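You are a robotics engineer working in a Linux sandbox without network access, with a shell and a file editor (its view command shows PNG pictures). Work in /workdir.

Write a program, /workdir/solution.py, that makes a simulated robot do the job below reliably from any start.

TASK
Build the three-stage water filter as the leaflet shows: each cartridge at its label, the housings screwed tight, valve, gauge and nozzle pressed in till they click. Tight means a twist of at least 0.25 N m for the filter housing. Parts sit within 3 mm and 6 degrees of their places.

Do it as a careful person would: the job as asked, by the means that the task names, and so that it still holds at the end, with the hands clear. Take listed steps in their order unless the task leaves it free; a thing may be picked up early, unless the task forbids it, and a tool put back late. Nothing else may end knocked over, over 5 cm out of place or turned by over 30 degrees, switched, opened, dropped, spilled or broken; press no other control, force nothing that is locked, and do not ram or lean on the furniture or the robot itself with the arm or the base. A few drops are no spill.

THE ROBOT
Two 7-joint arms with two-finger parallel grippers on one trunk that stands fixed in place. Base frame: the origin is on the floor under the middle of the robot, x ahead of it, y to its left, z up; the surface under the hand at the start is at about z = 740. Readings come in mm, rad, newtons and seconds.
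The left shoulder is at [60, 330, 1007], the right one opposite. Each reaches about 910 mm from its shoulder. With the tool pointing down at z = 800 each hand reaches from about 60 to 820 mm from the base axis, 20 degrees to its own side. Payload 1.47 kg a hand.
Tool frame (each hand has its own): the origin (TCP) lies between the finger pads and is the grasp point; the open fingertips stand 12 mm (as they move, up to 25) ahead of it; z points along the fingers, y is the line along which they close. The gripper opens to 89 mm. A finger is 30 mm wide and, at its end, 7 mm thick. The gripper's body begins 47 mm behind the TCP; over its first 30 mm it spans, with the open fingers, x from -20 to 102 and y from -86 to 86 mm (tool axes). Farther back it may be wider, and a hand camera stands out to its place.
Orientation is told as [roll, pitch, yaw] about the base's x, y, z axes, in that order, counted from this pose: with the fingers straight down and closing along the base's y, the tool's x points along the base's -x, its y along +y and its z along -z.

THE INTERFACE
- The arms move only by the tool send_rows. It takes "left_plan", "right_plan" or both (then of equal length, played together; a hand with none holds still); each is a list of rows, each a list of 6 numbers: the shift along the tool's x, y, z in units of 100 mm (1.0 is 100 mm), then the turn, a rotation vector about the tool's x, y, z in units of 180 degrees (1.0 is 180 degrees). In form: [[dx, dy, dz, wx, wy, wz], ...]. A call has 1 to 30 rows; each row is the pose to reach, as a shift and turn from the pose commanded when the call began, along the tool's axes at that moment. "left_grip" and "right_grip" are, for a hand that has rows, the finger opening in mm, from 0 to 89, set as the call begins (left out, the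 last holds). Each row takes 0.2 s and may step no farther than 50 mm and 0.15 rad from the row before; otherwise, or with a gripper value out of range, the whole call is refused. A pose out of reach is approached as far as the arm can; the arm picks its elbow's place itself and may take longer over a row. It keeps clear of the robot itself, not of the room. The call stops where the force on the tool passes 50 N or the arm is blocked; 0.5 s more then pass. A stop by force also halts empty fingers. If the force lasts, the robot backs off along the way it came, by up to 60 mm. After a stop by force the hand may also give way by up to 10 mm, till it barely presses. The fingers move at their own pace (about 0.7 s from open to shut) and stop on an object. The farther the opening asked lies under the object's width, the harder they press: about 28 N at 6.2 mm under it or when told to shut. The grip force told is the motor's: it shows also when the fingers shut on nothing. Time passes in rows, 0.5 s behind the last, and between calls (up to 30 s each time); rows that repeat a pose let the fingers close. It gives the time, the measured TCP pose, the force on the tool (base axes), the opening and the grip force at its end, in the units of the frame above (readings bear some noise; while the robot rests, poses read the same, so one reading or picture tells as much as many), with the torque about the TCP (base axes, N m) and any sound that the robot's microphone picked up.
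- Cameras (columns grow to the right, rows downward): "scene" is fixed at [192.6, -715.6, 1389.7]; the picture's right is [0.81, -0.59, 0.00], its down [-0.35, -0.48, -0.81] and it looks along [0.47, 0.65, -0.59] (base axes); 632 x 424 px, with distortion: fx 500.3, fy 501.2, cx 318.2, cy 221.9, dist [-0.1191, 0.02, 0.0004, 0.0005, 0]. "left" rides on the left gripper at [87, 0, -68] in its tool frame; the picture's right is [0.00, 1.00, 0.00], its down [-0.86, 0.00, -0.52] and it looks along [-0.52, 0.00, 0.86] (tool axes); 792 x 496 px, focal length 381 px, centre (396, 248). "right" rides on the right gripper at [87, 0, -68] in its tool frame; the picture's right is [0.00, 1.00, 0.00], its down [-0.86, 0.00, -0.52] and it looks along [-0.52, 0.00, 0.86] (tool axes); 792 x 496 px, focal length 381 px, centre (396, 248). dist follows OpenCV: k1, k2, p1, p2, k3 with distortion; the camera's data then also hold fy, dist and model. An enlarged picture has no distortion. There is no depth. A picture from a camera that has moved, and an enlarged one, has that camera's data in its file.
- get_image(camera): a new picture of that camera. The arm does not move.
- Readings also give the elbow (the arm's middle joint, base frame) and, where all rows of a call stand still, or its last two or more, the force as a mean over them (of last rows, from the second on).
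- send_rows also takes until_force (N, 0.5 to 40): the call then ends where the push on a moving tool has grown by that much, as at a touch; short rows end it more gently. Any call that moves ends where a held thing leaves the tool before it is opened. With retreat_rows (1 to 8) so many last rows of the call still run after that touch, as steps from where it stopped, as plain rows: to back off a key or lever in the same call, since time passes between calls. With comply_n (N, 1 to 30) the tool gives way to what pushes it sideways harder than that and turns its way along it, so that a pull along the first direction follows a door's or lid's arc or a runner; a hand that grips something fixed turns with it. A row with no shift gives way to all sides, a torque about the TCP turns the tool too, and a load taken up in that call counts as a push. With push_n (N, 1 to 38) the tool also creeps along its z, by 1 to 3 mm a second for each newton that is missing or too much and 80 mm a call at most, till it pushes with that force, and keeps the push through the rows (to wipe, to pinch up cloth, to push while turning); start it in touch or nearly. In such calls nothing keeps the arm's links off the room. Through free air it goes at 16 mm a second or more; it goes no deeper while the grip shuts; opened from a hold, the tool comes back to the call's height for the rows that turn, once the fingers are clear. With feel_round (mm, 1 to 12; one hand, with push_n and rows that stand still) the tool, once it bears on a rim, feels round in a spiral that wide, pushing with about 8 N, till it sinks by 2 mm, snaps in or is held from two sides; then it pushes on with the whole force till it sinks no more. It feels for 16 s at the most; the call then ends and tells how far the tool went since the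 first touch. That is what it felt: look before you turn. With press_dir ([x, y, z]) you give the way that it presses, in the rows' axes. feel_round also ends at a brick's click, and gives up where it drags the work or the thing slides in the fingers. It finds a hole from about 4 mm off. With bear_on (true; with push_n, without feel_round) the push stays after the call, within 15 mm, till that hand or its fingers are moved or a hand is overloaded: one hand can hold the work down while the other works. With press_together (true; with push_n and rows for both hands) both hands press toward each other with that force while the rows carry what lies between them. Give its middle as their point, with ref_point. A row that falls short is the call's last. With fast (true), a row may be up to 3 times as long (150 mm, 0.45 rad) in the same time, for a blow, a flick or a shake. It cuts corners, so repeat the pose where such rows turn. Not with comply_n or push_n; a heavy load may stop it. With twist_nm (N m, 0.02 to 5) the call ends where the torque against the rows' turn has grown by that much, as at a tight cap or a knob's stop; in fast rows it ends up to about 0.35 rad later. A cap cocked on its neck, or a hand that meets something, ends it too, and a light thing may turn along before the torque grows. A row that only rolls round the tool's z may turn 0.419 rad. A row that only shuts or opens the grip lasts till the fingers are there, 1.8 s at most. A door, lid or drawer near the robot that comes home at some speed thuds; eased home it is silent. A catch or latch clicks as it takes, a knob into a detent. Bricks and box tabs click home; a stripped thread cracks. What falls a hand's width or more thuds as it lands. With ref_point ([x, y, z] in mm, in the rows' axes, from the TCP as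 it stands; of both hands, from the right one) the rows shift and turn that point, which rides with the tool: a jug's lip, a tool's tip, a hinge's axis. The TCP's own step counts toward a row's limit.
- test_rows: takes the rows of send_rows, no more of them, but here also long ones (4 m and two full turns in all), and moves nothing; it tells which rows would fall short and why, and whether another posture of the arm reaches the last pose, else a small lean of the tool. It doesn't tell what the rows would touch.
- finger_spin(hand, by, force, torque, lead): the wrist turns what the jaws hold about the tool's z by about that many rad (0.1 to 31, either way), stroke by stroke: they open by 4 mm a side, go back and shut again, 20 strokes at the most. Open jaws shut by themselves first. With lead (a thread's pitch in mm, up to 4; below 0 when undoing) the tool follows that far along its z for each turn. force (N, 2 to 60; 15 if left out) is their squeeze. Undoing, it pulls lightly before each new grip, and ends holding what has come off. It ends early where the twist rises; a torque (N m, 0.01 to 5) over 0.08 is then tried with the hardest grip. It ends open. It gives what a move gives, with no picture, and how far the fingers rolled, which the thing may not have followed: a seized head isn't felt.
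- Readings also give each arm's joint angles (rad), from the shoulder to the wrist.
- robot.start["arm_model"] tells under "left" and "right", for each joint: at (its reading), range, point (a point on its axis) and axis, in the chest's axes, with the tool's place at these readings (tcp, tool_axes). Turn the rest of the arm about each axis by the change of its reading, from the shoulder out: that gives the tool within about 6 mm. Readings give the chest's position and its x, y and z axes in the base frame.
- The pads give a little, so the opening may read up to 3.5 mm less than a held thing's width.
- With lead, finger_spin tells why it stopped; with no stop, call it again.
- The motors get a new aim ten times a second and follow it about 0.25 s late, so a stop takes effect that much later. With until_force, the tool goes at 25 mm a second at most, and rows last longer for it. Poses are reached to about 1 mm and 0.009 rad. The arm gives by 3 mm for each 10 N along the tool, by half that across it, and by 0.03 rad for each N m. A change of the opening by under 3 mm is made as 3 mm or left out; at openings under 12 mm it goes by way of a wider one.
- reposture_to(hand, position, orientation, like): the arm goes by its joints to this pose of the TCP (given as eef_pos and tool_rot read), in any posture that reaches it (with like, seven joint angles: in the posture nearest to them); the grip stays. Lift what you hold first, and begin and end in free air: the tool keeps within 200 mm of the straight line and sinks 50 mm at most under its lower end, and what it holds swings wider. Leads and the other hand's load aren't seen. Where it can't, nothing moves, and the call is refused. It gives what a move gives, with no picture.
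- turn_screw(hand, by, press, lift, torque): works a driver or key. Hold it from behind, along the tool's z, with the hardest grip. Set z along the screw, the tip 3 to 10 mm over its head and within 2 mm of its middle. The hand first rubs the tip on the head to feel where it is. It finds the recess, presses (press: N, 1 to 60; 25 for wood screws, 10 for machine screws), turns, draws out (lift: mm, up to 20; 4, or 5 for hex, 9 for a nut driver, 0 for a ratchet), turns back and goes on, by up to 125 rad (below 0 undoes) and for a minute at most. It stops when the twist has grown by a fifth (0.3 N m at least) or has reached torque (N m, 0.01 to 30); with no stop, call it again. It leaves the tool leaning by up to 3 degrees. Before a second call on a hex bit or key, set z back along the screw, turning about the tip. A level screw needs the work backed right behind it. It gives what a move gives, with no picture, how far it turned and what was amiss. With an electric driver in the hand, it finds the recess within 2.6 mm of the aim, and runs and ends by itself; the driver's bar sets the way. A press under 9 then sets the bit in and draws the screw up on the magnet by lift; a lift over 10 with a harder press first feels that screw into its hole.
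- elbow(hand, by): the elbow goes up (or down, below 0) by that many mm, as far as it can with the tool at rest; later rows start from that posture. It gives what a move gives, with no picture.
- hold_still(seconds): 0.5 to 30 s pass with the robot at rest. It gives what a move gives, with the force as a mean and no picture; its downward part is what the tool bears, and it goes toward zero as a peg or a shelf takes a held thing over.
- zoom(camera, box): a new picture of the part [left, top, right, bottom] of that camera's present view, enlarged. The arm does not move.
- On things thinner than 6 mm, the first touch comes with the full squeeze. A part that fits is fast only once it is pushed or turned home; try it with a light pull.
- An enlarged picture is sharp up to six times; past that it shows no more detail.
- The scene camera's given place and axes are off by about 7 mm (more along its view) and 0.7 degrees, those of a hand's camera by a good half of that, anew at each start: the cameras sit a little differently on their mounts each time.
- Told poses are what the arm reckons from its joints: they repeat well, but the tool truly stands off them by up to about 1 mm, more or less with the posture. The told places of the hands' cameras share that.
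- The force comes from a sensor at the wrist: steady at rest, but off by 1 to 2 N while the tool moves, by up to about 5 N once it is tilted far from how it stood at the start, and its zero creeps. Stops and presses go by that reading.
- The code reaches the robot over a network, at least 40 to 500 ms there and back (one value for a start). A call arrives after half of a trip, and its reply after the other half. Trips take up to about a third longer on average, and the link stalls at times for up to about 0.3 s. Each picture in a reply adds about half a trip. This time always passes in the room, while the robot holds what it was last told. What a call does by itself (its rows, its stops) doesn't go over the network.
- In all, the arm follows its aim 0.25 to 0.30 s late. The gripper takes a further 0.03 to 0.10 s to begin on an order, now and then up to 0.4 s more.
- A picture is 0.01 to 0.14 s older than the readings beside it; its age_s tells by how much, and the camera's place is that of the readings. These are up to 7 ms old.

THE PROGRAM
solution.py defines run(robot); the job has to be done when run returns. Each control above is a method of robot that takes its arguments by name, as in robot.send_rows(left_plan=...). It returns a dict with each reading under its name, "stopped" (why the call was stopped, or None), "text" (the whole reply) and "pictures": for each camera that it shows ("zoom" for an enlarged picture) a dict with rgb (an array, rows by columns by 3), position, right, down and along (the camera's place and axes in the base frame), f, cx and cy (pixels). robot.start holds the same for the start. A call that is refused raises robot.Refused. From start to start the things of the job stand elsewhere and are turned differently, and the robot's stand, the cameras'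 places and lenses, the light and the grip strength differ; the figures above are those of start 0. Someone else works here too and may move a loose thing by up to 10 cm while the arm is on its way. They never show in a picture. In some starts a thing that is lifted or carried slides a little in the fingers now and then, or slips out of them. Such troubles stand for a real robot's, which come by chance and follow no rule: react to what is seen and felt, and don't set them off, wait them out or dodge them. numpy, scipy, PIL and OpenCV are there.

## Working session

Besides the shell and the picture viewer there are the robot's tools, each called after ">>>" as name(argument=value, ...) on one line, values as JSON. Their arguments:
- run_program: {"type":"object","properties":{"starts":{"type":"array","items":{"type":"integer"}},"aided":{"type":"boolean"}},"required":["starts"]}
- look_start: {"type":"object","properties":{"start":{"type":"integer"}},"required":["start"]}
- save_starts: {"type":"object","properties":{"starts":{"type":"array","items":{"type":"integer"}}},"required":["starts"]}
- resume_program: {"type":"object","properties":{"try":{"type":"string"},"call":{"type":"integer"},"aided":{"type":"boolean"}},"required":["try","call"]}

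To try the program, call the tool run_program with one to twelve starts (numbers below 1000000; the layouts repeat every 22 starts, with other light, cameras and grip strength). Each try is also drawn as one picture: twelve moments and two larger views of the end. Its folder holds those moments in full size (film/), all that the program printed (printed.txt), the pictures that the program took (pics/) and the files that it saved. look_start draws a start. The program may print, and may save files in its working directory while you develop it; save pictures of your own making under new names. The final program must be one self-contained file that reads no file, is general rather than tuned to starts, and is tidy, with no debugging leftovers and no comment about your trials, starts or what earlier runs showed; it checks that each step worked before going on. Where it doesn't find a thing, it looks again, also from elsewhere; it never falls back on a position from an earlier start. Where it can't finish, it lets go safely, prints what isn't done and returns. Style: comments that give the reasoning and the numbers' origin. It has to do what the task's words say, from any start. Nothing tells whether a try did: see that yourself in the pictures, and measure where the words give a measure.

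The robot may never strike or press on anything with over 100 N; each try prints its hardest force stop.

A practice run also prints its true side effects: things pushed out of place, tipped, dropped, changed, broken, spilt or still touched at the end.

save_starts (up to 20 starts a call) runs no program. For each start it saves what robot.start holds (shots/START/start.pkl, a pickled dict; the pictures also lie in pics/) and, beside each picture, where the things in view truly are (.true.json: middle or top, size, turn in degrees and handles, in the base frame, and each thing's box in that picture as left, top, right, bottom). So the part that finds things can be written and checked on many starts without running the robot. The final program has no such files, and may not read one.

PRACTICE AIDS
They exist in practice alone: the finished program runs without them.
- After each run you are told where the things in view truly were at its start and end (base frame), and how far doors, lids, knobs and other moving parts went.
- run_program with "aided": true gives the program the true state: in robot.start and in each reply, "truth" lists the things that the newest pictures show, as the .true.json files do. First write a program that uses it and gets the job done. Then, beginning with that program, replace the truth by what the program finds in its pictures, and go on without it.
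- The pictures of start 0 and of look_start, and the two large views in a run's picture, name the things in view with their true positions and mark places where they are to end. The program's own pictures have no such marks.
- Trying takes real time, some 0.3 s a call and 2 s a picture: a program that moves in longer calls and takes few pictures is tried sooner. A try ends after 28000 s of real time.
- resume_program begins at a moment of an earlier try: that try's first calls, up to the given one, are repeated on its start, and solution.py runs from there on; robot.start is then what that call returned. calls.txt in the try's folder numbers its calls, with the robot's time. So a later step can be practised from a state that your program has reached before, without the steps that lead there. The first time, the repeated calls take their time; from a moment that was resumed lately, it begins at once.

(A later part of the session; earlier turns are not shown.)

```bash
cd /workdir && cat src/p4_vision.py
```

```text
# ---------------------------------------------------------------------------
# Seeing. Colours suggest where a thing may be; its model's edges, matched with
# the edges in the pictures, then say whether and exactly where it is there.
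# ---------------------------------------------------------------------------

FAINT = 5.0  # grey levels per pixel: an edge this steep counts half; the grain makes about 1.5
TRIALS = np.random.default_rng(0).normal(size=(2500, 6)) * (np.arange(2500) > 0)[:, None]
USUAL_CAST = np.float32((1.03, 1, 0.91))  # of the table under the room's warm light
CELL = 4.0   # mm, of the plan of the table on which colours are gathered


def ramp(values, zero, one):
    return np.clip((values - zero) / (one - zero), 0, 1)


def twist(x):
    return shift(*x[:3]) @ turn(*x[3:])


class View:
    """One picture of a hand's camera."""

    def __init__(self, picture, arm):
        self.arm, self.tool, self.opening = arm, arm.pose, round(arm.opening)
        axes = np.column_stack([picture[name] for name in ("right", "down", "along")])
        self.told = pose(Rotation.from_matrix(axes).as_matrix(), picture["position"])
        self.focal, self.centre = picture["f"], np.array([picture["cx"], picture["cy"]]) - 0.5
        rgb = cv2.GaussianBlur(picture["rgb"].astype(np.float32), (0, 0), 0.8)
        # Most of what is not strongly coloured is the grey table, which gives light and colour cast away.
        rgb /= USUAL_CAST
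        some = rgb[::4, ::4].reshape(-1, 3)
        plain = some[(some.min(1) > 0.78 * some.max(1)) & (some.max(1) > 70)]
        rgb /= np.median(plain, axis=0) if len(plain) > 300 else 130
        self.size = rgb.shape[1::-1]
        self.colours = self.sort_colours(rgb)
        grey = rgb.mean(2, keepdims=True)
        vivid = 75 * (grey + 1.5 * (rgb - grey))  # edges between colours are trusted more than those of shadows
        self.slopes = [cv2.Sobel(vivid, -1, *order, scale=1 / 8) for order in ((1, 0), (0, 1))]
        self.align()

    @staticmethod
    def sort_colours(rgb):
        """How well each pixel passes for each colour. The table is (1, 1, 1); the bounds are
        those between which the parts stay from deep shade to glare."""
        light = rgb.mean(2)
        warm, cold = ((rgb[..., i] - rgb[..., 1]) / (3 * light + 0.1) for i in (0, 2))
        hue, depth = np.degrees(np.arctan2(cold, warm)), np.hypot(warm, cold)
        plain = ramp(depth, 0.09, 0.05)
        contrast = cv2.morphologyEx(light, cv2.MORPH_GRADIENT, np.ones((5, 5)))
        streaks = cv2.dilate(cv2.morphologyEx(light, cv2.MORPH_TOPHAT, np.ones((11, 11))), np.ones((3, 3)))

        def hues(low, high, least):
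            return ramp(hue, low - 7, low) * ramp(hue, high + 7, high) * ramp(depth, least / 2, least)

        colours = {"blue": hues(95, 145, 0.11), "red": hues(-15, 12, 0.13), "orange": hues(-50, -24, 0.2),
                   "wood": hues(-64, -32, 0.07) * ramp(depth, 0.26, 0.19), "brass": hues(-78, -55, 0.18),
                   "white": plain * ramp(light, 1.1, 1.35), "dark": plain * ramp(light, 0.85, 0.6),
                   "busy": plain * ramp(contrast, 0.15, 0.45), "gleam": plain * ramp(streaks, 0.1, 0.35),
                   "pink": ramp(warm, 0, 0.15), "table": ramp(depth, 0.07, 0.04) * ramp(light, 0.3, 0.5)}
        return {name: (255 * share).astype(np.uint8) for name, share in colours.items()}

    def align(self):
        """Takes on the camera's mounting as it is known now."""
        self.frame = self.told @ self.arm.mounting
        self.back, self.eye = inverse(self.frame), self.frame[:3, 3]
        self.free = 1 - self.outline(fingers(self.opening), self.tool, 4)

    def project(self, points):
        local = apply(self.back, points)
        return self.centre + self.focal * local[..., :2] / np.maximum(local[..., 2:], 1), local[..., 2]

    def outline(self, solids, where, margin):
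        """The pixels that solids cover, and `margin` pixels round them."""
        mask = np.zeros(self.size[::-1], np.uint8)
        for solid in solids:
            pixels, depth = self.project(apply(where, solid.edges(apply(inverse(where), self.eye), 6)[0]))
            if (depth > 10).sum() > 2:
                cv2.fillConvexPoly(mask, cv2.convexHull(pixels[depth > 10].round().astype(np.int32)), 1)
        return cv2.dilate(mask, np.ones((2 * margin + 1,) * 2))

    def sample(self, image, pixels):
        pixels = np.float32(pixels).reshape(len(pixels), -1, 2)
        return cv2.remap(image, pixels, None, cv2.INTER_LINEAR)

    def sees(self, points, things=()):
        pixels, depth = self.project(points)
        seen = (depth > 20) & (pixels > 4).all(1) & (pixels < np.array(self.size) - 5).all(1)
        seen[seen] = self.free[tuple(pixels[seen, ::-1].round().astype(int).T)] > 0
        for thing in things:
            seen[seen] = ~thing.hides(points[seen], self.eye)
        return seen

    def on_plan(self, image, height, corner, cells):
        """An image of this view as it falls on a level plane, in cells from `corner` on."""
        lens = np.array([[self.focal, 0, self.centre[0]], [0, self.focal, self.centre[1]], [0, 0, 1]])
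        plane = np.array([[CELL, 0, corner[0]], [0, CELL, corner[1]], [0, 0, height], [0, 0, 1]])
        return cv2.warpPerspective(image, lens @ self.back[:3] @ plane, tuple(cells),
                                   flags=cv2.WARP_INVERSE_MAP | cv2.INTER_LINEAR)


class Edges:
    """A thing's visible edges in one view, and what the picture shows across each of their points."""

    def __init__(self, thing, view, others):
        self.view = view
        pixel = np.linalg.norm(thing.middle - view.eye) / view.focal
        step = max(1.5, thing.kind.radius / 40, 3 * pixel)
        points, tangents = visible_edges(thing.kind.solids + thing.kind.details * bool(pixel < 0.4),
                                         apply(inverse(thing.pose), view.eye), step)
        points = apply(thing.pose, points)
        seen = view.sees(points, others)
        self.points, tangents = points[seen], tangents[seen] @ thing.pose[:3, :3].T
        self.pixels, depth = view.project(self.points)
        motion = (view.focal * view.back[:2, :3] - (self.pixels - view.centre)[..., None] * view.back[2, :3])
        motion /= depth[:, None, None]
        self.normals = unit((motion @ tangents[..., None])[..., 0])[:, ::-1] * (1, -1)
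        self.pixels_per_mm = (self.normals[:, None] @ motion)[:, 0]

    def slopes(self, frame):
        """By how many pixels each point moves across its edge with a twist in the given frame."""
        linear = self.pixels_per_mm @ frame[:3, :3]
        return np.hstack([linear, np.cross(apply(inverse(frame), self.points), linear)])

    def crests(self, reach):
        """For each point and each pixel up to `reach` across its edge: how clear an edge runs
        there alongside it (0 to 1), and its exact distance."""
        offsets = np.arange(-reach - 1, reach + 2)
        if not len(self.points):
            return np.zeros((2, 0, 2 * reach + 1))
        spots = self.pixels[:, None] + offsets[:, None] * self.normals[:, None]
        gx, gy = (self.view.sample(image, spots) for image in self.view.slopes)
        nx, ny = self.normals.T[..., None, None]
        across = np.linalg.norm(gx * nx + gy * ny, axis=2)
        steep = np.maximum(across - 2 * np.linalg.norm(gx * ny - gy * nx, axis=2), 0)[:, 1:-1]
        before, here, after = across[:, :-2], across[:, 1:-1], across[:, 2:]
        clear = ((here >= before) & (here > after)) * steep ** 2 / (steep ** 2 + FAINT ** 2)
        return clear, offsets[1:-1] + np.clip((after - before) / np.maximum(4 * here - 2 * (before + after), 1e-6), -0.5, 0.5)

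    def nearest(self, reach):
        """The distance to the best edge within `reach` of each point, and its weight."""
        clear, distance = self.crests(reach)
        best = (clear * np.exp(-0.5 * (distance / (0.6 * reach)) ** 2)).argmax(1)[:, None]
        return np.take_along_axis(distance, best, 1)[:, 0], np.take_along_axis(clear, best, 1)[:, 0]


def best_views(thing, views, others, count=3):
    """The views that show a thing largest."""
    some = thing.skin[::len(thing.kind.skin) // 30]
    worth = [view.sees(some, others).mean() / np.linalg.norm(thing.middle - view.eye) for view in views]
    return [views[i] for i in np.argsort(worth)[::-1][:count] if worth[i] > 0.3 * max(worth)]


def robust_step(slopes, distances, weights, so_far, scale):
    """A least-squares step, in units of the prior's spread, that ignores stray edges. As the
    errors of neighbouring points go together, each counts as if it were 2 pixels unsure."""
    step = np.zeros(len(so_far))
    for _ in range(5):
        weighted = slopes.T * weights / (1 + ((distances - slopes @ step) / scale) ** 2) / 2 ** 2
        step = np.linalg.solve(weighted @ slopes + np.eye(len(step)), weighted @ distances - so_far)
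    return step


def colour_shares(thing, views, others, frame=np.eye(4), twists=np.zeros((1, 6))):
    """How much of its telling colours a thing would show after each of some small twists."""
    shares = []
    for colour, points in thing.kind.marks(thing.pose).items():
        seen = [view.sees(points, others if colour in thing.kind.spots else [thing, *others]) for view in views]
        if np.sum(seen) > 5:
            local = apply(inverse(frame), points)
            moved = apply(frame, local + twists[:, None, :3] + np.cross(twists[:, None, 3:], local))
            shares.append(np.hstack([view.sample(view.colours[colour], view.project(moved[:, some])[0])
                                     for view, some in zip(views, seen) if some.any()]).mean(1) / 255)
    return np.mean(shares, 0) if shares else np.full(len(twists), 0.1)


def weigh(kind, edges, colours):
    """One figure from the two kinds of evidence. Chrome mirrors the table, so its outline says less
    than its gleam."""
    trust = 0.4 if "gleam" in kind.spots else 1
    return np.maximum(edges, 0) ** trust * colours ** (1.5 - trust)


def fit(thing, views, others, doubt, frame=None, rough=False):
    """Moves a thing's pose onto its edges and colours in the views. `doubt` is the spread of the
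    pose so far, as a twist in `frame` (if left out: the base's axes, at the thing's middle)."""
    frame = shift(*thing.middle) if frame is None else frame
    start, doubt, total = inverse(frame) @ thing.pose, np.array(doubt, float), np.zeros(6)
    others = [other for other in others if other is not thing]
    # First all points vote on many trial poses: that is not misled by highlights and stripes.
    for share, reach in ((1, 0),) if rough else ((1, 0), (0.35, 0), (0, 3), (0, 2)):
        edges = [Edges(thing, view, others) for view in views]
        if sum(len(e.points) for e in edges) < 10:
            return
        centre = frame @ shift(*total[:3] * doubt[:3])
        slopes = np.vstack([e.slopes(centre) for e in edges]) * doubt
        if share:
            blur = share * np.percentile(np.linalg.norm(slopes, axis=1), 80)
            reach = int(min(2.5 * blur, 50)) + 2
            clear = np.vstack([e.crests(reach)[0] for e in edges])
            width = max(1.5, 0.3 * blur)
            votes = grey_dilation(clear, structure=-(np.arange(-int(width), int(width) + 1)[None] / (width + 1)) ** 2)
            trials = share * TRIALS[:700 if rough else None] * (doubt > 0)
            few = slice(None, None, len(slopes) // 250 + 1)
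            places = np.clip(np.rint(slopes[few] @ trials.T).astype(int) + reach, 0, 2 * reach)
            tally = weigh(thing.kind, np.take_along_axis(votes[few], places, 1).mean(0),
                          colour_shares(thing, views, others, centre, trials * doubt) + 0.05)
            total = total + trials[(tally * (1 - 0.008 * ((total + trials) ** 2).sum(1))).argmax()]
        else:
            distances, weights = (np.concatenate(part) for part in zip(*(e.nearest(reach) for e in edges)))
            total = total + robust_step(slopes, distances, weights, total, reach / 3)
        thing.pose = frame @ twist(total * doubt) @ start


def support(thing, views, others):
    """For each point on a thing's edges that is in sight, how well the views bear it out (0 to 1)."""
    others = [other for other in others if other is not thing]
    found = [Edges(thing, view, others).nearest(3) for view in views]
    return np.array([share for distances, weights in found for share in weights * ramp(np.abs(distances), 2.5, 1)])


def edge_share(thing, views, others):
    shares = support(thing, views, others)
    return shares.mean() if len(shares) > 15 else 0.0


def merit(thing, views, others):
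    """How well the views bear a thing out, from 0 to 1."""
    others = [other for other in others if other is not thing]
    return weigh(thing.kind, edge_share(thing, views, others), colour_shares(thing, views, others)[0])


def dial_turn(gauge, views):
    """By how much a gauge is turned from its pose so far. Its red needle rests on the dial's zero.
    The needle is thinner than a pixel's blur, so it only tinges the white."""
    angles = np.radians(np.arange(360))
    needle = np.array([(r, 0, 44) for r in range(4, 13)]) @ axis_turns(UP, angles + NEEDLE).transpose(0, 2, 1)
    tinge = sum(view.sample(view.colours["pink"], view.project(apply(gauge.pose, needle))[0]).mean(1) for view in views)
    peak = np.maximum(tinge - (tinge.max() + np.median(tinge)) / 2, 0)
    return np.angle(peak @ np.exp(1j * angles))


def calibrate(arms, manifold, views):
    """Finds how the hands' cameras really sit, from views of the manifold from several sides.
    The priors are the 4 mm and 0.4 degrees by which their mountings are said to be off."""
    doubt = np.array([(4, 4, 4, 0.007, 0.007, 0.007)] * len(arms) + [(10, 10, 0, 0, 0, 0.03)])
    total, frame = np.zeros(doubt.size), manifold.pose
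    for reach in (16, 12, 8, 6, 4, 3, 2, 2):
        edges = [Edges(manifold, view, ()) for view in views]
        slopes = np.vstack([np.hstack([-e.slopes(e.view.frame) * (e.view.arm is arm) for arm in arms]
                                      + [e.slopes(manifold.pose)]) for e in edges])
        distances, weights = (np.concatenate(part) for part in zip(*(e.nearest(reach) for e in edges)))
        total += robust_step(slopes * doubt.ravel(), distances, weights, total, reach / 3)
        twists = total.reshape(-1, 6) * doubt
        manifold.pose = frame @ twist(twists[-1])
        for arm, error in zip(arms, twists):
            arm.mounting = twist(error)
        for view in views:
            view.align()


class Plan:
    """The colours that several views show over a part of the table, seen from above."""

    def __init__(self, views, known, low, high):
        self.views, self.known = views, known
        self.corner = np.array(low, float)
        self.cells = np.ceil((np.array(high) - low) / CELL).astype(int)
        self.pictures, self.levels = {}, {}

    def unexplained(self, view, colour):
        """The pixels of a colour, leaving out those that known things account for."""
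        if (view, colour) not in self.pictures:
            counts = view.free.copy()
            for thing in self.known:
                solids = [s for s in thing.kind.solids if s.colour == colour or colour in ("busy", "gleam") and s.colour != "wood"
                          or thing.kind in (LEAFLET, RING) and colour != "wood"]
                if solids:
                    counts &= 1 - view.outline(solids, thing.pose, 3)
            self.pictures[view, colour] = np.dstack([view.colours[colour] * counts / np.float32(255), counts])
        return self.pictures[view, colour]

    def share(self, colour, height):
        """For each cell, the share of the views that show a colour at that height above it."""
        level = 8 * round(height / 8)
        if (colour, level) not in self.levels:
            both = sum(view.on_plan(self.unexplained(view, colour), level, self.corner, self.cells) for view in self.views)
            self.levels[colour, level] = both[..., 0] / (both[..., 1] + 0.3)
        return self.levels[colour, level]

    def table(self):
        """The outline of the table's top, the largest grey patch, less a rim of 40 mm."""
        grey = cv2.morphologyEx(np.uint8(self.share("table", TABLE) > 0.55), cv2.MORPH_OPEN, np.ones((7, 7)))
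        patch = max(cv2.findContours(grey, cv2.RETR_EXTERNAL, cv2.CHAIN_APPROX_SIMPLE)[0], key=cv2.contourArea)
        top = cv2.erode(cv2.fillConvexPoly(0 * grey, cv2.convexHull(patch), 1), np.ones((21, 21)), borderValue=0)
        return np.float32(cv2.convexHull(cv2.findNonZero(top))[:, 0] * CELL + self.corner)

    def suspects(self, kind, rest, period, table):
        """Poses in one kind of rest at which a thing's colours show, the likeliest first."""
        allowed = np.zeros(self.cells[::-1], np.uint8)
        cv2.fillConvexPoly(allowed, np.int32((table - self.corner) / CELL), 1)
        found, marks = [], kind.marks(shift(z=TABLE) @ rest)
        for yaw in np.arange(0, period - 0.01, rad(5 if kind.radius > 100 else 15)) if period else (0,):
            tally = allowed
            for colour, points in marks.items():
                points = apply(turn(z=yaw), points)
                tally = tally * sum(np.roll(self.share(colour, z), (-round(y / CELL), -round(x / CELL)), (0, 1))
                                    for x, y, z in points) / len(points)
            rows, columns = np.nonzero((tally == cv2.dilate(tally, np.ones((7, 7)))) & (tally > 0.2 * tally.max()))
            found += [(tally[r, c], (c, r), yaw) for r, c in zip(rows, columns)]
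        for _, cell, yaw in sorted(found, reverse=True)[:150]:
            yield shift(*self.corner + CELL * np.array(cell), TABLE) @ turn(z=yaw) @ rest

    def possible(self, thing, propped):
        """Whether a thing would have something to rest on, and not be inside another."""
        skin = thing.skin
        gaps = np.array([other.distance(skin) for other in self.known] + [skin[:, 2] - TABLE])
        resting = gaps[:-1].min() < 7 if propped else gaps.min() < 4
        return resting and (gaps < -2).mean(1).max() < 0.35 and (gaps[:-1] < 1).mean(1).max(initial=0) < 0.45

    def search(self, kind, table, fallen=False):
        """The best match for a kind of thing that is not one of the known things, and its merit.
        A thing that may have fallen is also looked for on top of the others, and leaning on them."""
        holder, seats = SEATS.get(kind, (None, ()))
        seated = self.best(kind, [([thing.pose @ seat for thing in self.known if thing.kind is holder for seat in seats], 0)])
        if seated[0] > 0.2:
            return seated
        level = self.best(kind, [(self.suspects(kind, rest, period, table), period) for rest, period in kind.rests])
        level = level if level[0] > seated[0] else seated
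        if not fallen or level[0] > 0.5 or not kind.propped:
            return level
        propped = self.best(kind, [(self.suspects(kind, rest, 2 * math.pi, table), 1) for rest in kind.propped], True)
        return propped if propped[0] > level[0] + 0.05 else level

    def best(self, kind, groups, propped=False):
        tried = []
        for poses, period in groups:
            turning = (0.03 if kind.radius > 100 else 0.12) * bool(period)
            doubt = np.array((5, 5, 4 * propped, 0.12 * propped, 0.12 * propped, turning))
            things = (thing for thing in (Thing(kind, where) for where in poses) if self.possible(thing, propped))
            for thing in itertools.islice(things, 16 if period and not propped else 8):
                views = best_views(thing, self.views, self.known, 2 + propped)
                fit(thing, views, self.known, doubt, rough=True)
                tried.append((merit(thing, views, self.known), thing, doubt))
        best = 0, None
        for _, thing, doubt in sorted(tried, key=lambda entry: -entry[0])[:5]:
            views = best_views(thing, self.views, self.known, 4)
            fit(thing, views, self.known, doubt * (0.8 if propped else 0.45))
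            if self.possible(thing, propped):
                best = max(best, (merit(thing, views, self.known), thing), key=lambda pair: pair[0])
        return best
```

```bash
cd /workdir && cat src/p6_plan.py
```

```text
# ---------------------------------------------------------------------------
# Planning: where the arms have room, how a thing can be gripped, and the ways
# between two postures.
# ---------------------------------------------------------------------------

AMPLE = 20.0       # the room kept on the way; more is not measured
OVER_TABLE = 1.5   # left under the fingertips; the tool stands off its reading by up to 1 mm
FOREARM = 62.0     # radius
HOVER = 70.0       # from this far above its grip the hand's camera sees a thing whole
CRUISE = TABLE + 105  # no loose thing reaches up to here, wherever it may have been moved
LEANS = [rad(sign * angle) for angle in (15, 30, 40, 50, 60, 75, 90) for sign in (1, -1)] + [0.0]
ROUND = [turn(z=rad(angle)) for angle in range(0, 360, 15)]

Grip = collections.namedtuple("Grip", "cost tool held width")
Stance = collections.namedtuple("Stance", "cost arm tool joints opening back")
Move = collections.namedtuple("Move", "cost thing grip pick put")


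@functools.lru_cache(None)
def probe(opening):
    """Points on the hand, and how far each has to stay from things: more where they are sparse."""
    parts = [(solid, 4, 1.5) if isinstance(solid, Block) else (solid, 8, 3.5) for solid in fingers(opening)]
    parts += [(solid, 12, 7.0) for solid in PALM]
    skins = [solid.skin(step) for solid, step, _ in parts]
    return np.vstack(skins), np.concatenate([[need] * len(skin) for skin, (_, _, need) in zip(skins, parts)])


def body(arm, tools, joints, opening, load=None):
    """Points on the hand, its load and the forearm in some postures, and the room that each needs."""
    points, needs = probe(round(opening))
    if load is not None:
        points, needs = np.vstack([points, load]), np.concatenate([needs, np.ones(len(load))])
    tools = np.reshape(tools, (-1, 4, 4))
    hand = points @ tools[:, :3, :3].transpose(0, 2, 1) + tools[:, None, :3, 3]
    _, links, _ = arm.chain.forward(joints)
    forearm = np.linspace(links[:, 3], links[:, 4], 9, axis=1)
    return np.hstack([hand, forearm]), np.concatenate([needs, [FOREARM] * 9])


def between(local, grow=0.0):
    """Of points in the frame of the pads' centre, those that lie between the pads."""
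    x, _, z = local.T
    return local[(np.abs(x) < PAD + grow) & (z < PAD + grow) & (z > PAD - 44)]


def lowered(pads, skin, height):
    """Centres the pads on what lies between them, their lowest corner no lower than `height`.
    Returns their pose and the points of the skin in its frame."""
    for _ in range(2):
        across = between(apply(inverse(pads), skin))[:, 1]
        across = across if len(across) else np.zeros(1)
        pads = pads @ shift(y=(across.min() + across.max()) / 2)
        corner = pads[2, 3] - np.abs(pads[2, :3]) @ (PAD, np.ptp(across) / 2 + 11, PAD)
        pads = raised(pads, max(0, height - corner))
    return pads, apply(inverse(pads), skin)


def grip_at(cost, pads, width, where):
    tool = pads @ shift(z=PAD - fingertip(width))
    return Grip(cost, tool, inverse(tool) @ where, width)


def rod_grips(thing):
    """The ways to grip a part across its axis, so that it can be fitted."""
    kind = thing.kind
    upright = abs(thing.pose[2, 2]) > 0.85
    ends = [thing.pose]
    if kind.reversible and not upright:
        ends.append(thing.pose @ shift(z=2 * kind.middle[2]) @ turn(x=math.pi))
    for where in ends:
        skin = apply(where, kind.skin)
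        level = math.atan2(where[2, 1], where[2, 0])
        spins = ([(0, spin) for spin in ROUND] if upright else
                 [(0.6 * abs(roll), turn(z=level + half + rad(12 * roll))) for half in (0, math.pi) for roll in (0, 1, -1)])
        for (penalty, spin), lean, (rank, height) in itertools.product(spins, LEANS, enumerate(kind.holds)):
            wanted = where @ shift(z=height) @ spin @ pose(TOOL_DOWN) @ turn(y=lean)
            if wanted[2, 2] > 0.05:
                continue
            pads, local = lowered(wanted, skin, TABLE + OVER_TABLE)
            if np.abs((inverse(pads) @ wanted)[::2, 3]).max() < PAD - 3:
                grip = grip_at(0.3 * rank + penalty, pads, min(np.ptp(between(local)[:, 1]), WIDEST), where)
                # The camera should see the part's lower end from the side, to aim it at its place.
                sight = np.linalg.norm(np.cross(unit(grip.held[:3, 3] - CAMERA[:3, 3]), grip.held[:3, 2]))
                yield grip._replace(cost=grip.cost + ramp(sight, 0.5, 0.2))


def level_grips(thing):
    """Pads that close about level on a thing: in every direction and lean, at every place."""
    skin = apply(thing.pose, thing.kind.fine)
    top, middle = skin[:, 2].max(), thing.middle
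    heights = [TABLE + OVER_TABLE] if top < TABLE + 21 else [top - 10, top - 18]
    for yaw, lean, roll in itertools.product(ROUND, (0, 15, -15, 30, -30, -45, -60), (0, 8, -8)):
        attitude = yaw @ pose(TOOL_DOWN) @ turn(y=-rad(lean)) @ turn(x=rad(roll))
        aside = (skin - middle) @ yaw[:3, 0]
        for place, height in itertools.product(spread(aside.min() - 10, aside.max() + 10, 3 + thing.kind.radius / 15), heights):
            near = skin[np.abs(aside - place) < 26]
            pads = shift(*(middle + place * yaw[:3, 0])[:2], height + PAD) @ attitude
            yield (0.03 * abs(roll) + 0.01 * abs(place), *lowered(pads, near, height))


def loose_grips(thing):
    """Any firm grip, to get a thing out of a corner. It is firm if both pads bear with their faces,
    not their edges, at places that lie opposite within the angle of friction."""
    for cost, pads, local in level_grips(thing):
        inner, outer = between(local, -3), between(local, 1.5)
        if len(inner) and 7 < np.ptp(outer[:, 1]) < min(np.ptp(inner[:, 1]) + 1.5, WIDEST - 5):
            a, b = (inner[side * inner[:, 1] > (side * inner[:, 1]).max() - 0.7][:, ::2] for side in (-1, 1))
            offset = np.maximum(0, np.maximum(a.min(0) - b.max(0), b.min(0) - a.max(0)))
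            if np.linalg.norm(offset) < 0.2 * np.ptp(inner[:, 1]):
                yield grip_at(cost + 0.5, pads, np.ptp(inner[:, 1]), thing.pose)


def turning_grips(thing):
    """Pads that close aslant on the middle of a lying part, and so turn it into their own direction."""
    for cost, pads, local in level_grips(thing):
        slant = abs(pads[:3, 1] @ thing.pose[:3, 2])
        hub = apply(inverse(pads) @ thing.pose, (0, 0, thing.kind.middle[2]))
        inside = between(local, 1.5)[:, 1]
        if 0.25 < slant < 0.87 and np.linalg.norm(np.cross(hub, pads[2, :3])) < 7 and len(inside) and np.ptp(inside) < WIDEST - 14:
            yield grip_at(cost + slant, pads @ shift(z=fingertip(np.ptp(inside)) - fingertip(20)), np.ptp(inside), thing.pose)


def ring_tool(centre, side, attitude, reach, opening):
    """The tool with its outer pad `reach` from a centre, and its lowest corner at that centre's
    height. A leaning finger meets the ring only with the part of its end that is near that corner."""
    slope = attitude[2, 0]
    corner = -math.copysign(PAD, slope)
    bearing = corner * (1 - min(1, 3 / max(abs(slope) * 2 * PAD, 1e-6)))
    tool = shift(*centre + (reach - opening / 2) * side) @ attitude @ shift(-bearing, 0, -fingertip(opening))
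    return raised(tool, (bearing - corner) * slope)


def ring_grips(thing, sides, floor):
    """Grips on a ring's wall, which leave it round. The fingertips stand 3 mm over its underside,
    or over the `floor` inside it; they feel their way from there."""
    for (cost, side), half, lean in itertools.product(sides, (0, math.pi), (0, 8, -8, 16, -16, 24, -24)):
        attitude = turn(z=math.atan2(side[1], side[0]) + math.pi / 2 + half) @ pose(TOOL_DOWN) @ turn(y=rad(lean))
        centre = thing.pose[:3, 3].copy()
        centre[2] = 3 + max(centre[2] - RING_RADIUS * side @ thing.pose[:3, 2], floor)
        tool = ring_tool(centre, side, attitude, RING_RADIUS * abs(thing.pose[2, 2]) + 5.6, 20)
        level = shift(*thing.pose[:2, 3], centre[2] - 3)
        yield Grip(cost + abs(lean) / 8, tool, inverse(tool) @ level, 6)


class Room:
    """The things on the table as obstacles, and what the arms can do among them."""

    def __init__(self, arms, things, cruise=CRUISE):
        self.arms, self.things, self.cruise = arms, things, cruise

    def gaps(self, points, needs, without):
        """For each posture, by how much it keeps off the things, and how low it reaches."""
        gaps = np.full(points.shape[:2], AMPLE)
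        needs = np.broadcast_to(needs, gaps.shape)
        under = points[..., 2] - needs
        for thing in self.things:
            if thing is not without:
                near = under < thing.skin[:, 2].max() + AMPLE
                near[near] = np.linalg.norm(points[near] - thing.middle, axis=1) < thing.kind.radius + needs[near] + AMPLE
                if near.any():
                    gaps[near] = np.minimum(gaps[near], thing.distance(points[near]) - needs[near])
        return gaps.min(1), under.min(1)

    @staticmethod
    def reachable(arm, tools, rise, spare=0.0):
        """For the tool poses that an arm reaches, also `rise` higher and `spare` farther out: the strain,
        index and posture."""
        tools = np.reshape(tools, (-1, 4, 4))
        joints, good = arm.chain.solve(tools)
        strain = np.zeros(len(tools))
        if good.any():
            beyond = raised(tools[good], rise)
            beyond[:, :2, 3] += spare * unit(beyond[:, :2, 3] - arm.chain.shoulder[:2])
            higher, fine = arm.chain.solve(beyond, joints[good])
            ease = np.minimum(arm.chain.ease(joints[good]), arm.chain.ease(higher))
            down = -tools[good, 2, 2]
            strain[good] = (ramp(ease, 0.2, LEAST_EASE) + 0.15 * np.abs(joints[good, 4]) + 0.1 * np.abs(joints[good, 2])
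                            + 0.5 * ramp(np.abs(joints[good, 6]), 2.6, 3) + 0.4 * (1 - down) + ramp(down, 0.5, 0))
            good[good] = fine
        return [(strain[i], i, joints[i]) for i in np.flatnonzero(good)]

    def stance(self, cost, arm, tool, joints, thing, grip):
        """An arm with its fingers open round a thing, if they have room for that and a way out:
        straight up, or first back along the fingers, which also lets a low hand's camera see it."""
        own = Thing(thing.kind, tool @ grip.held)
        for play, penalty in ((14, 0), (7, 0.6)):
            opening = min(grip.width + play, WIDEST)
            points, needs = body(arm, tool, joints, opening)
            (gap,), (lowest,) = self.gaps(points, needs, thing)
            for back in ((0, 45) if tool[2, 2] < -0.45 else (45, 0)) if gap > 0 and lowest > TABLE - 1 else ():
                way = [-back * share * tool[:3, 2] for share in (0, 0.33, 0.67, 1) if back or not share]
                moved = points + np.array(way + [way[-1] + height * UP for height in (12, 24, 36, 48)])[:, None]
                if (thing.kind is RING or (own.distance(moved) - needs).min() > 0) and self.gaps(moved, needs, thing)[0].min() > 0:
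                    return Stance(cost + penalty + 0.8 * ramp(gap, 6, 0), arm, tool, joints, opening, back)
        return None

    def put(self, arm, thing, grip, goals, rise):
        """The easiest stance for setting a thing down in one of some poses, each with its cost."""
        tools = [where @ inverse(grip.held) for _, where in goals]
        best = None
        for cost, i, joints in sorted(((strain + goals[i][0], i, joints) for strain, i, joints in self.reachable(arm, tools, rise)),
                                      key=lambda entry: entry[0]):
            if best and best.cost <= cost:
                break
            stance = self.stance(cost, arm, tools[i], joints, thing, grip)
            if stance and (not best or stance.cost < best.cost):
                best = stance
        return best

    def move(self, thing, grips, goals, rise, limit=9.0):
        """The cheapest way to take a thing to one of some poses, if there is one under `limit`."""
        grips, best, puts = list(grips), None, {}
        spare = RING_RADIUS * (thing.kind is RING)  # to get a ring loose, the tool goes over its middle
        picks = [(grips[i].cost + strain, arm, grips[i], joints) for arm in self.arms if grips
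                 for strain, i, joints in self.reachable(arm, [grip.tool for grip in grips], HOVER, spare)]
        for cost, arm, grip, joints in sorted(picks, key=lambda entry: entry[0]):
            if cost + 0.1 > limit:
                break
            pick = self.stance(cost, arm, grip.tool, joints, thing, grip)
            if pick and pick.cost < limit:
                # Grips that hold the thing's axis alike fare alike at the goal.
                key = arm, *np.round(grip.held[:3, 2], 2), *np.round(grip.held[:3, 3])
                if key not in puts:
                    puts[key] = self.put(arm, thing, grip, goals, rise)
                if puts[key] and pick.cost + puts[key].cost < limit:
                    limit = pick.cost + puts[key].cost
                    best = Move(limit, thing, grip, pick, puts[key])
        return best

    def clearance(self, arm, tools, joints):
        """For an arm as it is now, with its load, in some postures: the room round it, and its
        height over the cruising level."""
        load = apply(arm.held, arm.load.kind.skin) if arm.load else None
        gaps, lowest = self.gaps(*body(arm, tools, joints, arm.opening, load), arm.load)
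        return np.array([gaps, np.minimum(lowest - self.cruise, AMPLE)])

    def clear_above(self, arm, tool, joints):
        """The lowest pose straight above this one that has ample room, or else has most, and its posture."""
        tools = np.array([raised(tool, height) for height in range(0, 241, 15)])
        postures, good = arm.chain.solve(tools, joints)
        good[0] = True
        worth = (1, 0.1) @ np.minimum(self.clearance(arm, tools, postures), AMPLE - 1)
        best = np.where(np.logical_and.accumulate(good), worth, -np.inf).argmax()
        return tools[best], postures[best]

    def straight(self, arm, tool, joints):
        """Whether a pose is so near, and the way there so free, that the tool can go straight."""
        if np.abs(joints - arm.joints).max() > 0.5 or apart(arm.pose, tool) > 120:
            return False
        postures = np.linspace(arm.joints, joints, 8)
        gaps = self.clearance(arm, [partway(arm.pose, tool, share) for share in np.linspace(0, 1, 8)], postures)[0]
        return gaps.min() > min(gaps[0], gaps[-1], 6) - 1

    def route(self, arm, goal):
        """Postures that lead from the arm's own to `goal`, with room all along the straight lines
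        between their joint angles: the shortest way over some stops that lie higher or nearer."""
        ends = np.array([arm.joints, goal])
        seeds = np.repeat([*ends, ends.mean(0)], 10, 0)
        tools = arm.chain.forward(seeds)[0]
        inward = unit((arm.chain.shoulder - tools[:, :3, 3]) * (1, 1, 0))
        for tool, way, (up, back) in zip(tools, inward, itertools.cycle(itertools.product((25, 60, 120, 220, 330), (0, 140)))):
            tool[:3, 3] += up * UP + back * way
        stops, good = arm.chain.solve(tools, seeds)
        stops = np.vstack([ends, stops[good], arm.chain.solve(parking(arm))[0]])
        least = np.minimum(self.clearance(arm, arm.chain.forward(ends)[0], ends).min(1) - 4, (AMPLE - 5, 0))
        lengths = np.linalg.norm((stops[:, None] - stops) * (1, 1, 0.7, 1, 0.4, 0.4, 0.15), axis=2)

        def free(a, b):
            postures = np.linspace(stops[a], stops[b], int(lengths[a, b] / 0.04) + 3)
            return all((self.clearance(arm, arm.chain.forward(some)[0], some).min(1) > least).all()
                       for some in (postures[::4], postures))

        heap, done = [(0, 0, [0])], set()
        while heap:
            _, length, path = heapq.heappop(heap)
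            here = path[-1]
            if here in done or here and not free(path[-2], here):
                continue
            if here == 1:
                return stops[path[1:]]
            done.add(here)
            for onward in set(range(len(stops))) - done:
                longer = length + lengths[here, onward] + 0.1
                heapq.heappush(heap, (longer + lengths[onward, 1], longer, path + [onward]))
        raise Trouble(f"the {arm.name} arm has no free way to its goal")


def parking(arm):
    """Beside the robot's chest: out of the other arm's way and sight, and above the leaflet."""
    return shift(250, 480 * arm.side, 1130) @ turn(z=math.pi) @ pose(TOOL_DOWN)
```

```bash
cd /workdir && sed -n 1,380p src/p7_job.py
```

```text
# ---------------------------------------------------------------------------
# Keeping track of the things, and getting about among them.
# ---------------------------------------------------------------------------

# What there is to find. Those things come first that hide or hold others.
STOCK = [LEAFLET, HOLDER, FITTING_BLOCK, TUBE_BLOCK, *[RING] * 3, *CARTRIDGES.values(),
         *[HOUSING] * 3, VALVE, GAUGE, NOZZLE, *[TUBE] * 3]
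IN_REACH = (150, -1050), (1150, 1050)
OVER_LEAFLET = 1020.0  # the leaflet is the tallest thing; its top stands at 1004
SURE, DOUBTFUL = 0.2, 0.12  # things have a merit of 0.25 to 0.7 where they are, and near 0 elsewhere


def viewpoint(eye, yaw, lean):
    """The tool pose that puts its camera at `eye`. At a lean of 31 degrees that looks straight down."""
    attitude = turn(z=rad(yaw)) @ pose(TOOL_DOWN) @ turn(y=rad(lean))
    return shift(*eye) @ attitude @ shift(*-CAMERA[:3, 3])


def backed(stance):
    return stance.tool @ shift(z=-stance.back)


class Bench:
    """The table with what is known to be on it, and the two arms."""

    def __init__(self, robot):
        self.arms = [Arm(robot, "left"), Arm(robot, "right")]
        self.things = []
        self.room = Room(self.arms, self.things, OVER_LEAFLET)
        self.manifold = self.table = None

    def all_of(self, kind):
        return [thing for thing in self.things if thing.kind is kind]

    def clicks(self):
        return sum(arm.clicks for arm in self.arms)

    # --- getting about ---

    def go(self, arm, tool, joints=None):
        """Takes an arm to a pose: straight if that is near, else up, across and down."""
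        (joints,), _ = arm.chain.solve(tool, joints)
        if not self.room.straight(arm, tool, joints):
            self.rise(arm)
            for stop in self.room.route(arm, self.room.clear_above(arm, tool, joints)[1]):
                arm.swing(stop)
        arm.line(tool)

    def rise(self, arm):
        arm.line(self.room.clear_above(arm, arm.aim, arm.joints)[0])

    def park(self, *arms):
        for arm in arms:
            if apart(arm.pose, parking(arm)) > 20:
                self.go(arm, parking(arm))

    def use(self, arm):
        """Only one arm at a time is over the table."""
        self.park(*(other for other in self.arms if other is not arm))

    def hover(self, stance, height=HOVER):
        arm = stance.arm
        self.use(arm)
        arm.grip(stance.opening)
        self.go(arm, raised(backed(stance), height), stance.joints)

    def withdraw(self, stance):
        """Lets go of what the hand holds, and leaves it by the planned way."""
        arm = stance.arm
        arm.load = None
        arm.grip(stance.opening)
        if stance.back:
            arm.line(arm.aim @ shift(z=-stance.back), 8)
        arm.line(raised(arm.aim, HOVER), 10)

    # --- looking ---

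    def pictures_from(self, arm, tools):
        """Pictures from those of some poses that an arm can take safely."""
        views = []
        for tool in tools:
            joints, good = arm.chain.solve(tool)
            if good[0] and (self.room.clearance(arm, tool, joints)[:, 0] > (AMPLE - 5, -5)).all():
                self.use(arm)
                self.go(arm, tool)
                if not arm.load and arm.opening < WIDEST - 5:
                    arm.grip(WIDEST)
                views.append(arm.picture())
        return views

    def overview(self, aside=0.0):
        """Eight pictures from 460 mm above the table, which show each place in reach at least twice."""
        return [view for arm in self.arms for view in self.pictures_from(arm, [
            viewpoint((x - abs(aside), arm.side * y + aside, 1200), 180, 31)
            for x, y in ((480, 560), (780, 520), (780, 170), (480, 170))])]

    def look_round(self, arm, spot, distance, count):
        """Pictures of a spot, from sides that differ as much as the arm allows."""
        tools = [viewpoint(spot, yaw, lean) @ CAMERA @ shift(z=-distance) @ inverse(CAMERA)
                 for lean in (45, 0, 60, 20) for yaw in range(180, 540, 30)]
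        joints, good = arm.chain.solve(tools)
        good &= (self.room.clearance(arm, tools, joints).T > (AMPLE - 5, -5)).all(1)
        tools, chosen = [tool for tool, fine in zip(tools, good) if fine], []
        while tools and len(chosen) < count:
            chosen.append(max(tools, key=lambda tool: min((apart(tool @ CAMERA, other @ CAMERA) for other in chosen), default=0)))
        return self.pictures_from(arm, sorted(chosen, key=lambda tool: wrap(yaw_of(tool))))

    def working_arm(self):
        return max(self.arms, key=lambda arm: apart(arm.pose, parking(arm)))

    def nearest_arm(self, spot):
        return min(self.arms, key=lambda arm: np.linalg.norm(arm.chain.shoulder - spot))

    def survey(self):
        """Finds the manifold, calibrates both cameras on it, and then finds all the rest."""
        for arm in self.arms:
            arm.line(raised(arm.aim, max(0, OVER_LEAFLET + 90 - arm.pose[2, 3])))
        views = []
        for aside in (0, 70, -70):
            views = views[-8:] + self.overview(aside)
            plan = Plan(views, [], *IN_REACH)
            self.table = plan.table()
            found = [plan.search(kind, self.table) for kind in (MANIFOLD, LEAFLET)]
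            if min(worth for worth, _ in found) > SURE:
                break
        else:
            raise Trouble("the manifold and the leaflet are not to be seen")
        self.manifold, leaflet = (thing for _, thing in found)
        self.manifold.fitted = True
        self.things += [self.manifold, leaflet]
        self.room.cruise = CRUISE
        middle = apply(self.manifold.pose, (0, 0, DECK))
        close = [view for arm in self.arms[::-1] for view in self.look_round(arm, middle + (0, 50 * arm.side, 0), 270, 4)]
        calibrate(self.arms, self.manifold, views + close)
        self.gone(leaflet, views, 8)
        self.take_stock(views, *IN_REACH)
        for aside in (70, -70):
            if self.missing():
                self.take_stock(self.overview(aside), *IN_REACH)
        return close

    def missing(self):
        return list((collections.Counter(STOCK) - collections.Counter(thing.kind for thing in self.things)).elements())

    def take_stock(self, views, low, high, fallen=False):
        """Forgets the things that new pictures show to be gone, and looks for all that are missing.
        A poor match is looked at from nearer by."""
        for thing in list(self.things):
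            if not thing.fitted and all(thing is not arm.load for arm in self.arms) and self.gone(thing, views):
                self.things.remove(thing)
        for kind in self.missing():
            worth, thing = Plan(views, self.things, low, high).search(kind, self.table, fallen)
            if DOUBTFUL / 2 < worth < 1.4 * SURE:
                views = views + self.look_round(self.nearest_arm(thing.middle), thing.middle, 260, 3)
                worth, thing = Plan(views, self.things, low, high).search(kind, self.table, fallen)
            if worth > SURE:
                self.things.append(thing)

    def gone(self, thing, views, doubt=3.0):
        """Whether pictures show that a thing is not where it was. If it is there, its pose is refined."""
        others = [other for other in self.things if other is not thing]
        some = thing.skin[::len(thing.kind.skin) // 30]
        views = best_views(thing, [view for view in views if view.sees(some, others).mean() > 0.4], others) if views else []
        if not views:
            return False
        found = Thing(thing.kind, thing.pose)
        fit(found, views, others, (doubt, doubt, 0, 0, 0, doubt / max(thing.kind.radius, 40)))
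        if merit(found, views, others) < DOUBTFUL:
            return True
        thing.pose = found.pose
        return False

    def search_near(self, spot):
        """Looks for what is missing: round a spot first, and then all over the table."""
        spot = np.array([*spot[:2], TABLE])
        self.take_stock(self.look_round(self.nearest_arm(spot), spot, 360, 4), spot[:2] - 260, spot[:2] + 260, True)
        if self.missing():
            self.take_stock(self.overview(), *IN_REACH, True)


# ---------------------------------------------------------------------------
# Handling single things.
# ---------------------------------------------------------------------------

class Hands(Bench):
    """Picking things up and setting them down."""

    def grips(self, thing):
        if thing.kind is not RING:
            return rod_grips(thing)
        holder, peg, side = self.holder_of(thing), self.peg_under(thing), self.raised_side(thing)
        frame = turn(z=yaw_of(holder.pose) + math.pi / 2) if holder else np.eye(4)
        sides = [(bool(holder) * 0.5 * abs(spin[1, 0]), (frame @ spin)[:3, 0]) for spin in ROUND[::2]]
        return ring_grips(thing, sides if side is None else [(0, side)], TABLE if peg is None else peg[2])

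    def holder_of(self, ring):
        return next((holder for holder in self.all_of(HOLDER) if holder.distance(ring.middle) < 8), None)

    def peg_under(self, ring):
        """The top of the holder's post or the manifold's boss that a ring lies on, if any."""
        pegs = [apply(holder.pose, (x, 0, PEG_TOP)) for holder in self.all_of(HOLDER) for x in POSTS]
        pegs += [apply(self.manifold.pose, (x, 0, BOSS_TOP)) for x in BOSSES]
        return next((peg for peg in pegs if np.linalg.norm(peg - ring.middle) < 22), None)

    def raised_side(self, ring):
        """The side at which a ring stands up, if it does. Round a peg it can lie flat only within
        2.1 mm of the middle, and its offset is seen better than its tilt."""
        peg = self.peg_under(ring)
        if peg is not None and np.linalg.norm((peg - ring.middle)[:2]) > 3:
            return unit((peg - ring.middle) * (1, 1, 0))
        return unit(-ring.pose[:3, 2] * (1, 1, 0)) if tilt_of(ring.pose) > rad(8) else None

    def come_to(self, thing, plan):
        """Hovers over a thing, ready to grip it. It or a neighbour may have been moved since they were
        last seen. One picture can mislead in the hand's shadow, so it only calls for a closer look."""
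        for _ in range(3):
            move = plan()
            if not move:
                raise Trouble(f"there is no way to move the {thing.kind.name}")
            self.hover(move.pick)
            view, before = move.pick.arm.picture(), thing.pose
            for other in [other for other in self.things if not other.fitted and apart(other.pose, before) < 200]:
                if self.gone(other, [view]) and not other.doubted:
                    other.doubted = True
                    raise Trouble(f"the {other.kind.name} seems not to be where it was")
            change = thing.pose @ inverse(before)
            if np.linalg.norm(apply(change, move.pick.tool[:3, 3]) - move.pick.tool[:3, 3]) < 3:
                return move._replace(pick=move.pick._replace(tool=change @ move.pick.tool))
        raise Trouble(f"the {thing.kind.name} does not keep still")

    def reach_in(self, stance):
        """Goes from the hover to the grip, stopping at any touch."""
        arm = stance.arm
        arm.line(raised(backed(stance), arm.aim[2, 3] - backed(stance)[2, 3]))
        for tool in (backed(stance), stance.tool) if stance.back else (stance.tool,):
            if arm.touch(tool, 5, 2.5) and apart(arm.pose, tool) > 2.5:
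                raise Trouble("the fingers met something on their way")
        arm.settle(stance.tool)

    @staticmethod
    def close_on(arm, thing, held, least, most):
        """Shuts the fingers, which have to stop between two openings."""
        arm.grip(0)
        if not least < arm.opening < most:
            raise Trouble(f"the fingers did not close on the {thing.kind.name}", None if thing.fitted else thing)
        arm.load, arm.held = thing, held

    def take(self, thing, plan):
        """Picks a thing up as `plan` says, and returns the arm."""
        move = self.come_to(thing, plan)
        arm = move.pick.arm
        if thing.kind is RING:
            for push in (0, 2, 4):
                if self.holder_of(thing) and self.raised_side(thing) is None:
                    self.cock(thing, move.pick, push)
                    move = self.come_to(thing, plan)
                    arm = move.pick.arm
            self.reach_in(move.pick)
            # The ring is 4 mm high, so the fingertips have to be right down; yet they must not drag.
            if arm.touch(raised(arm.aim, -7), 2, 0.6):
                arm.follow([raised(arm.aim, 0.5)])
            self.close_on(arm, thing, inverse(arm.pose) @ thing.pose, 4.2, 16)
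        else:
            # The pads' give hides up to 3.5 mm, and a part may roll to a narrower side.
            self.reach_in(move.pick)
            self.close_on(arm, thing, move.grip.held, max(5, move.grip.width - 10), move.grip.width + 6)
        if arm.touch(raised(arm.aim, 30), 14, 3):
            raise Trouble(f"the {thing.kind.name} is stuck")
        return arm

    def cock(self, ring, stance, push):
        """A ring lies too close round its peg for a finger to get inside. So one finger pushes its
        wall inward and upward, till that side rides on top of the peg."""
        arm, peg = stance.arm, self.peg_under(ring)
        side = unit((stance.tool[:3, :3] @ (0, 1, 0)) * (1, 1, 0))
        side *= np.sign(side @ (stance.tool[:3, 3] - ring.middle))

        def finger(reach, height):
            return ring_tool(peg + (height - PEG_TOP) * UP, side, pose(stance.tool[:3, :3]), reach, 66)

        arm.grip(66)
        self.reach_in(stance._replace(tool=finger(33, 12), back=0))
        arm.line(finger(27, 12.5), 3)
        arm.line(finger(20.5 - push, 21.8), 1.9)
        arm.line(raised(arm.aim, HOVER), 12)
        view = arm.picture()
        self.gone(self.holder_of(ring), [view], 4)
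        ring.pose = shift(*self.peg_under(ring) - 4 * side - 1.5 * UP) @ turn(*rad(4) * np.cross(side, UP))
        fit(ring, [view], self.things, (4, 4, 1, 0.04, 0.04, 0))

    def measure_load(self, arm, view):
        """Finds how a part really sits in the fingers. They keep it in their middle plane, but in
        that plane it may have slid or swung. A ring may tip about the line along which it is held.
        Each guess is a slide, a doubt, and a handicap for how unlikely it is."""
        thing, axis = arm.load, arm.load.pose[:3, 2]
        if thing.kind is RING:
            frame = arm.pose @ shift(z=fingertip(arm.opening))
            guesses = [(0, (1.5, 1, 1, 0.08, 0.04, 0), 0), (0, (4, 1.5, 3, 0.3, 0.15, 0), 0.06)]
        else:
            sideways = unit(np.cross(arm.pose[:3, 1], axis))
            pads = apply(arm.pose, (0, 0, fingertip(arm.opening) - PAD))
            frame = pose(np.column_stack([sideways, np.cross(axis, sideways), axis]),
                         thing.pose[:3, 3] + axis * (axis @ (pads - thing.pose[:3, 3])))
            spin = thing.kind.one_sided
            firm, loose = (0.8, 0.4, 1.2, 0.008, 0.03, 0.2 * spin), (2.5, 0.4, 2.5, 0.008, 0.1, 0.3 * spin)
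            guesses = [(slide, firm, 0.03 * bool(slide)) for slide in range(-18, 7, 3)]
            guesses += [(slide, loose, 0.07) for slide in range(-15, 6, 5)]
        others = [other for other in self.things if other is not thing]
        usual, tried = len(support(thing, [view], others)), []
        for slide, doubt, handicap in guesses:
            guess = Thing(thing.kind, shift(*slide * axis) @ thing.pose)
            fit(guess, [view], others, doubt, frame)
            # Summed, not averaged: a guess that explains more of the part's length is the better one.
            tried.append(((support(guess, [view], others) - 0.3).sum() - handicap * usual, guess.pose))
        thing.pose = max(tried, key=lambda entry: entry[0])[1]
        arm.held = inverse(arm.pose) @ thing.pose

    @staticmethod
    def present_grip(arm):
        """The grip by which the load is aimed. A ring counts as lying flat at the height of the
        fingertips, as it falls flat when it is let go."""
        if arm.load.kind is not RING:
            return Grip(0, arm.pose, arm.held, arm.opening + 1)
        tips = apply(arm.pose, [(x, 0, fingertip(arm.opening)) for x in (-PAD, PAD)])[:, 2].min()
        return Grip(0, arm.pose, inverse(arm.pose) @ shift(*arm.load.middle[:2], tips), 6)

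    def put(self, arm, goals, rise=HOVER):
        """The stance in which an arm's load gets to one of some poses."""
        stance = self.room.put(arm, arm.load, self.present_grip(arm), goals, rise)
        if not stance:
            raise Trouble(f"the {arm.load.kind.name} is held so that it can't be set down")
        return stance

    def table_poses(self, thing):
        """Groups of poses in which a thing could rest on the free table, with room all round for a
        hand. Its present attitude comes first, and the places that both arms reach best."""
        spots = np.array([(x, y, TABLE + 10.0) for x in range(340, 700, 20) for y in range(-400, 401, 20)
                          if cv2.pointPolygonTest(self.table, (x, y), True) > 60])
        room = np.min([other.distance(spots) for other in self.things if other is not thing], 0)
        costs, chosen = 3 * ramp(room, 130, 50) + np.hypot(spots[:, 0] - 460, spots[:, 1] / 1.5) / 150, []
        for i in np.argsort(costs):
            if room[i] > 55 and all(np.linalg.norm(spots[i] - spot) > 110 for spot in chosen):
                chosen.append(spots[i])
        rests = [rest for rest, _ in thing.kind.rests if rest[2, 2] > -0.5 and apply(rest, thing.kind.fine)[:, 2].min() < 1]
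        if thing.kind is RING:
            rests = [shift(z=3)]
        elif abs(thing.pose[2, 2]) < 0.25:
            rests.insert(0, shift(*-thing.middle[:2], -apply(thing.pose, thing.kind.fine)[:, 2].min()) @ thing.pose)
        for rest, spot in itertools.product(rests, chosen[:3]):
            yield [shift(*spot[:2], TABLE) @ spin @ rest for spin in ROUND[::2]]

    def set_down(self, arm, goals):
        """Sets the load down gently on the table, and sees where it has come to rest."""
        thing, stance = arm.load, self.put(arm, goals)
        self.go(arm, raised(stance.tool, 40), stance.joints)
        arm.touch(raised(stance.tool, -8), 3)
        arm.follow([raised(arm.aim, 0.5)])
        thing.pose = arm.pose @ self.present_grip(arm).held
        self.withdraw(stance)
        thing.pose = raised(thing.pose, TABLE - apply(thing.pose, thing.kind.fine)[:, 2].min())
        if self.gone(thing, [arm.picture()], 6):
            raise Trouble(f"the {thing.kind.name} has rolled away", thing)

    def from_above(self, thing, tips, width, turning=0.0):
        """The easiest stance of a hand along a standing part's axis, with the fingertips `tips` mm over
        that part's foot, from which the wrist can turn it by some angle. A spout has to lie along the pads."""
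        grips = [grip_at(0, thing.pose @ shift(z=tips + PAD) @ spin @ pose(TOOL_DOWN), width, thing.pose)
                 for spin in ROUND[::12 if thing.kind is NOZZLE else 1]]
        stances = [self.room.stance(strain + 0.2 * (apart(arm.pose, parking(arm)) < 20), arm, grips[i].tool, joints, thing, grips[i])
                   for arm in self.arms for strain, i, joints in self.room.reachable(arm, [grip.tool for grip in grips], 45)
                   if arm.chain.can_roll(joints, turning)]
        if not any(stances):
            raise Trouble(f"no hand gets at the {thing.kind.name} from above")
        return min(filter(None, stances), key=lambda stance: stance.cost)

    def set_fingers_on(self, thing, opening):
        """Sets the fingertips lightly on top of a standing part. Returns the arm and how high the part's foot is."""
        top = thing.kind.top
```

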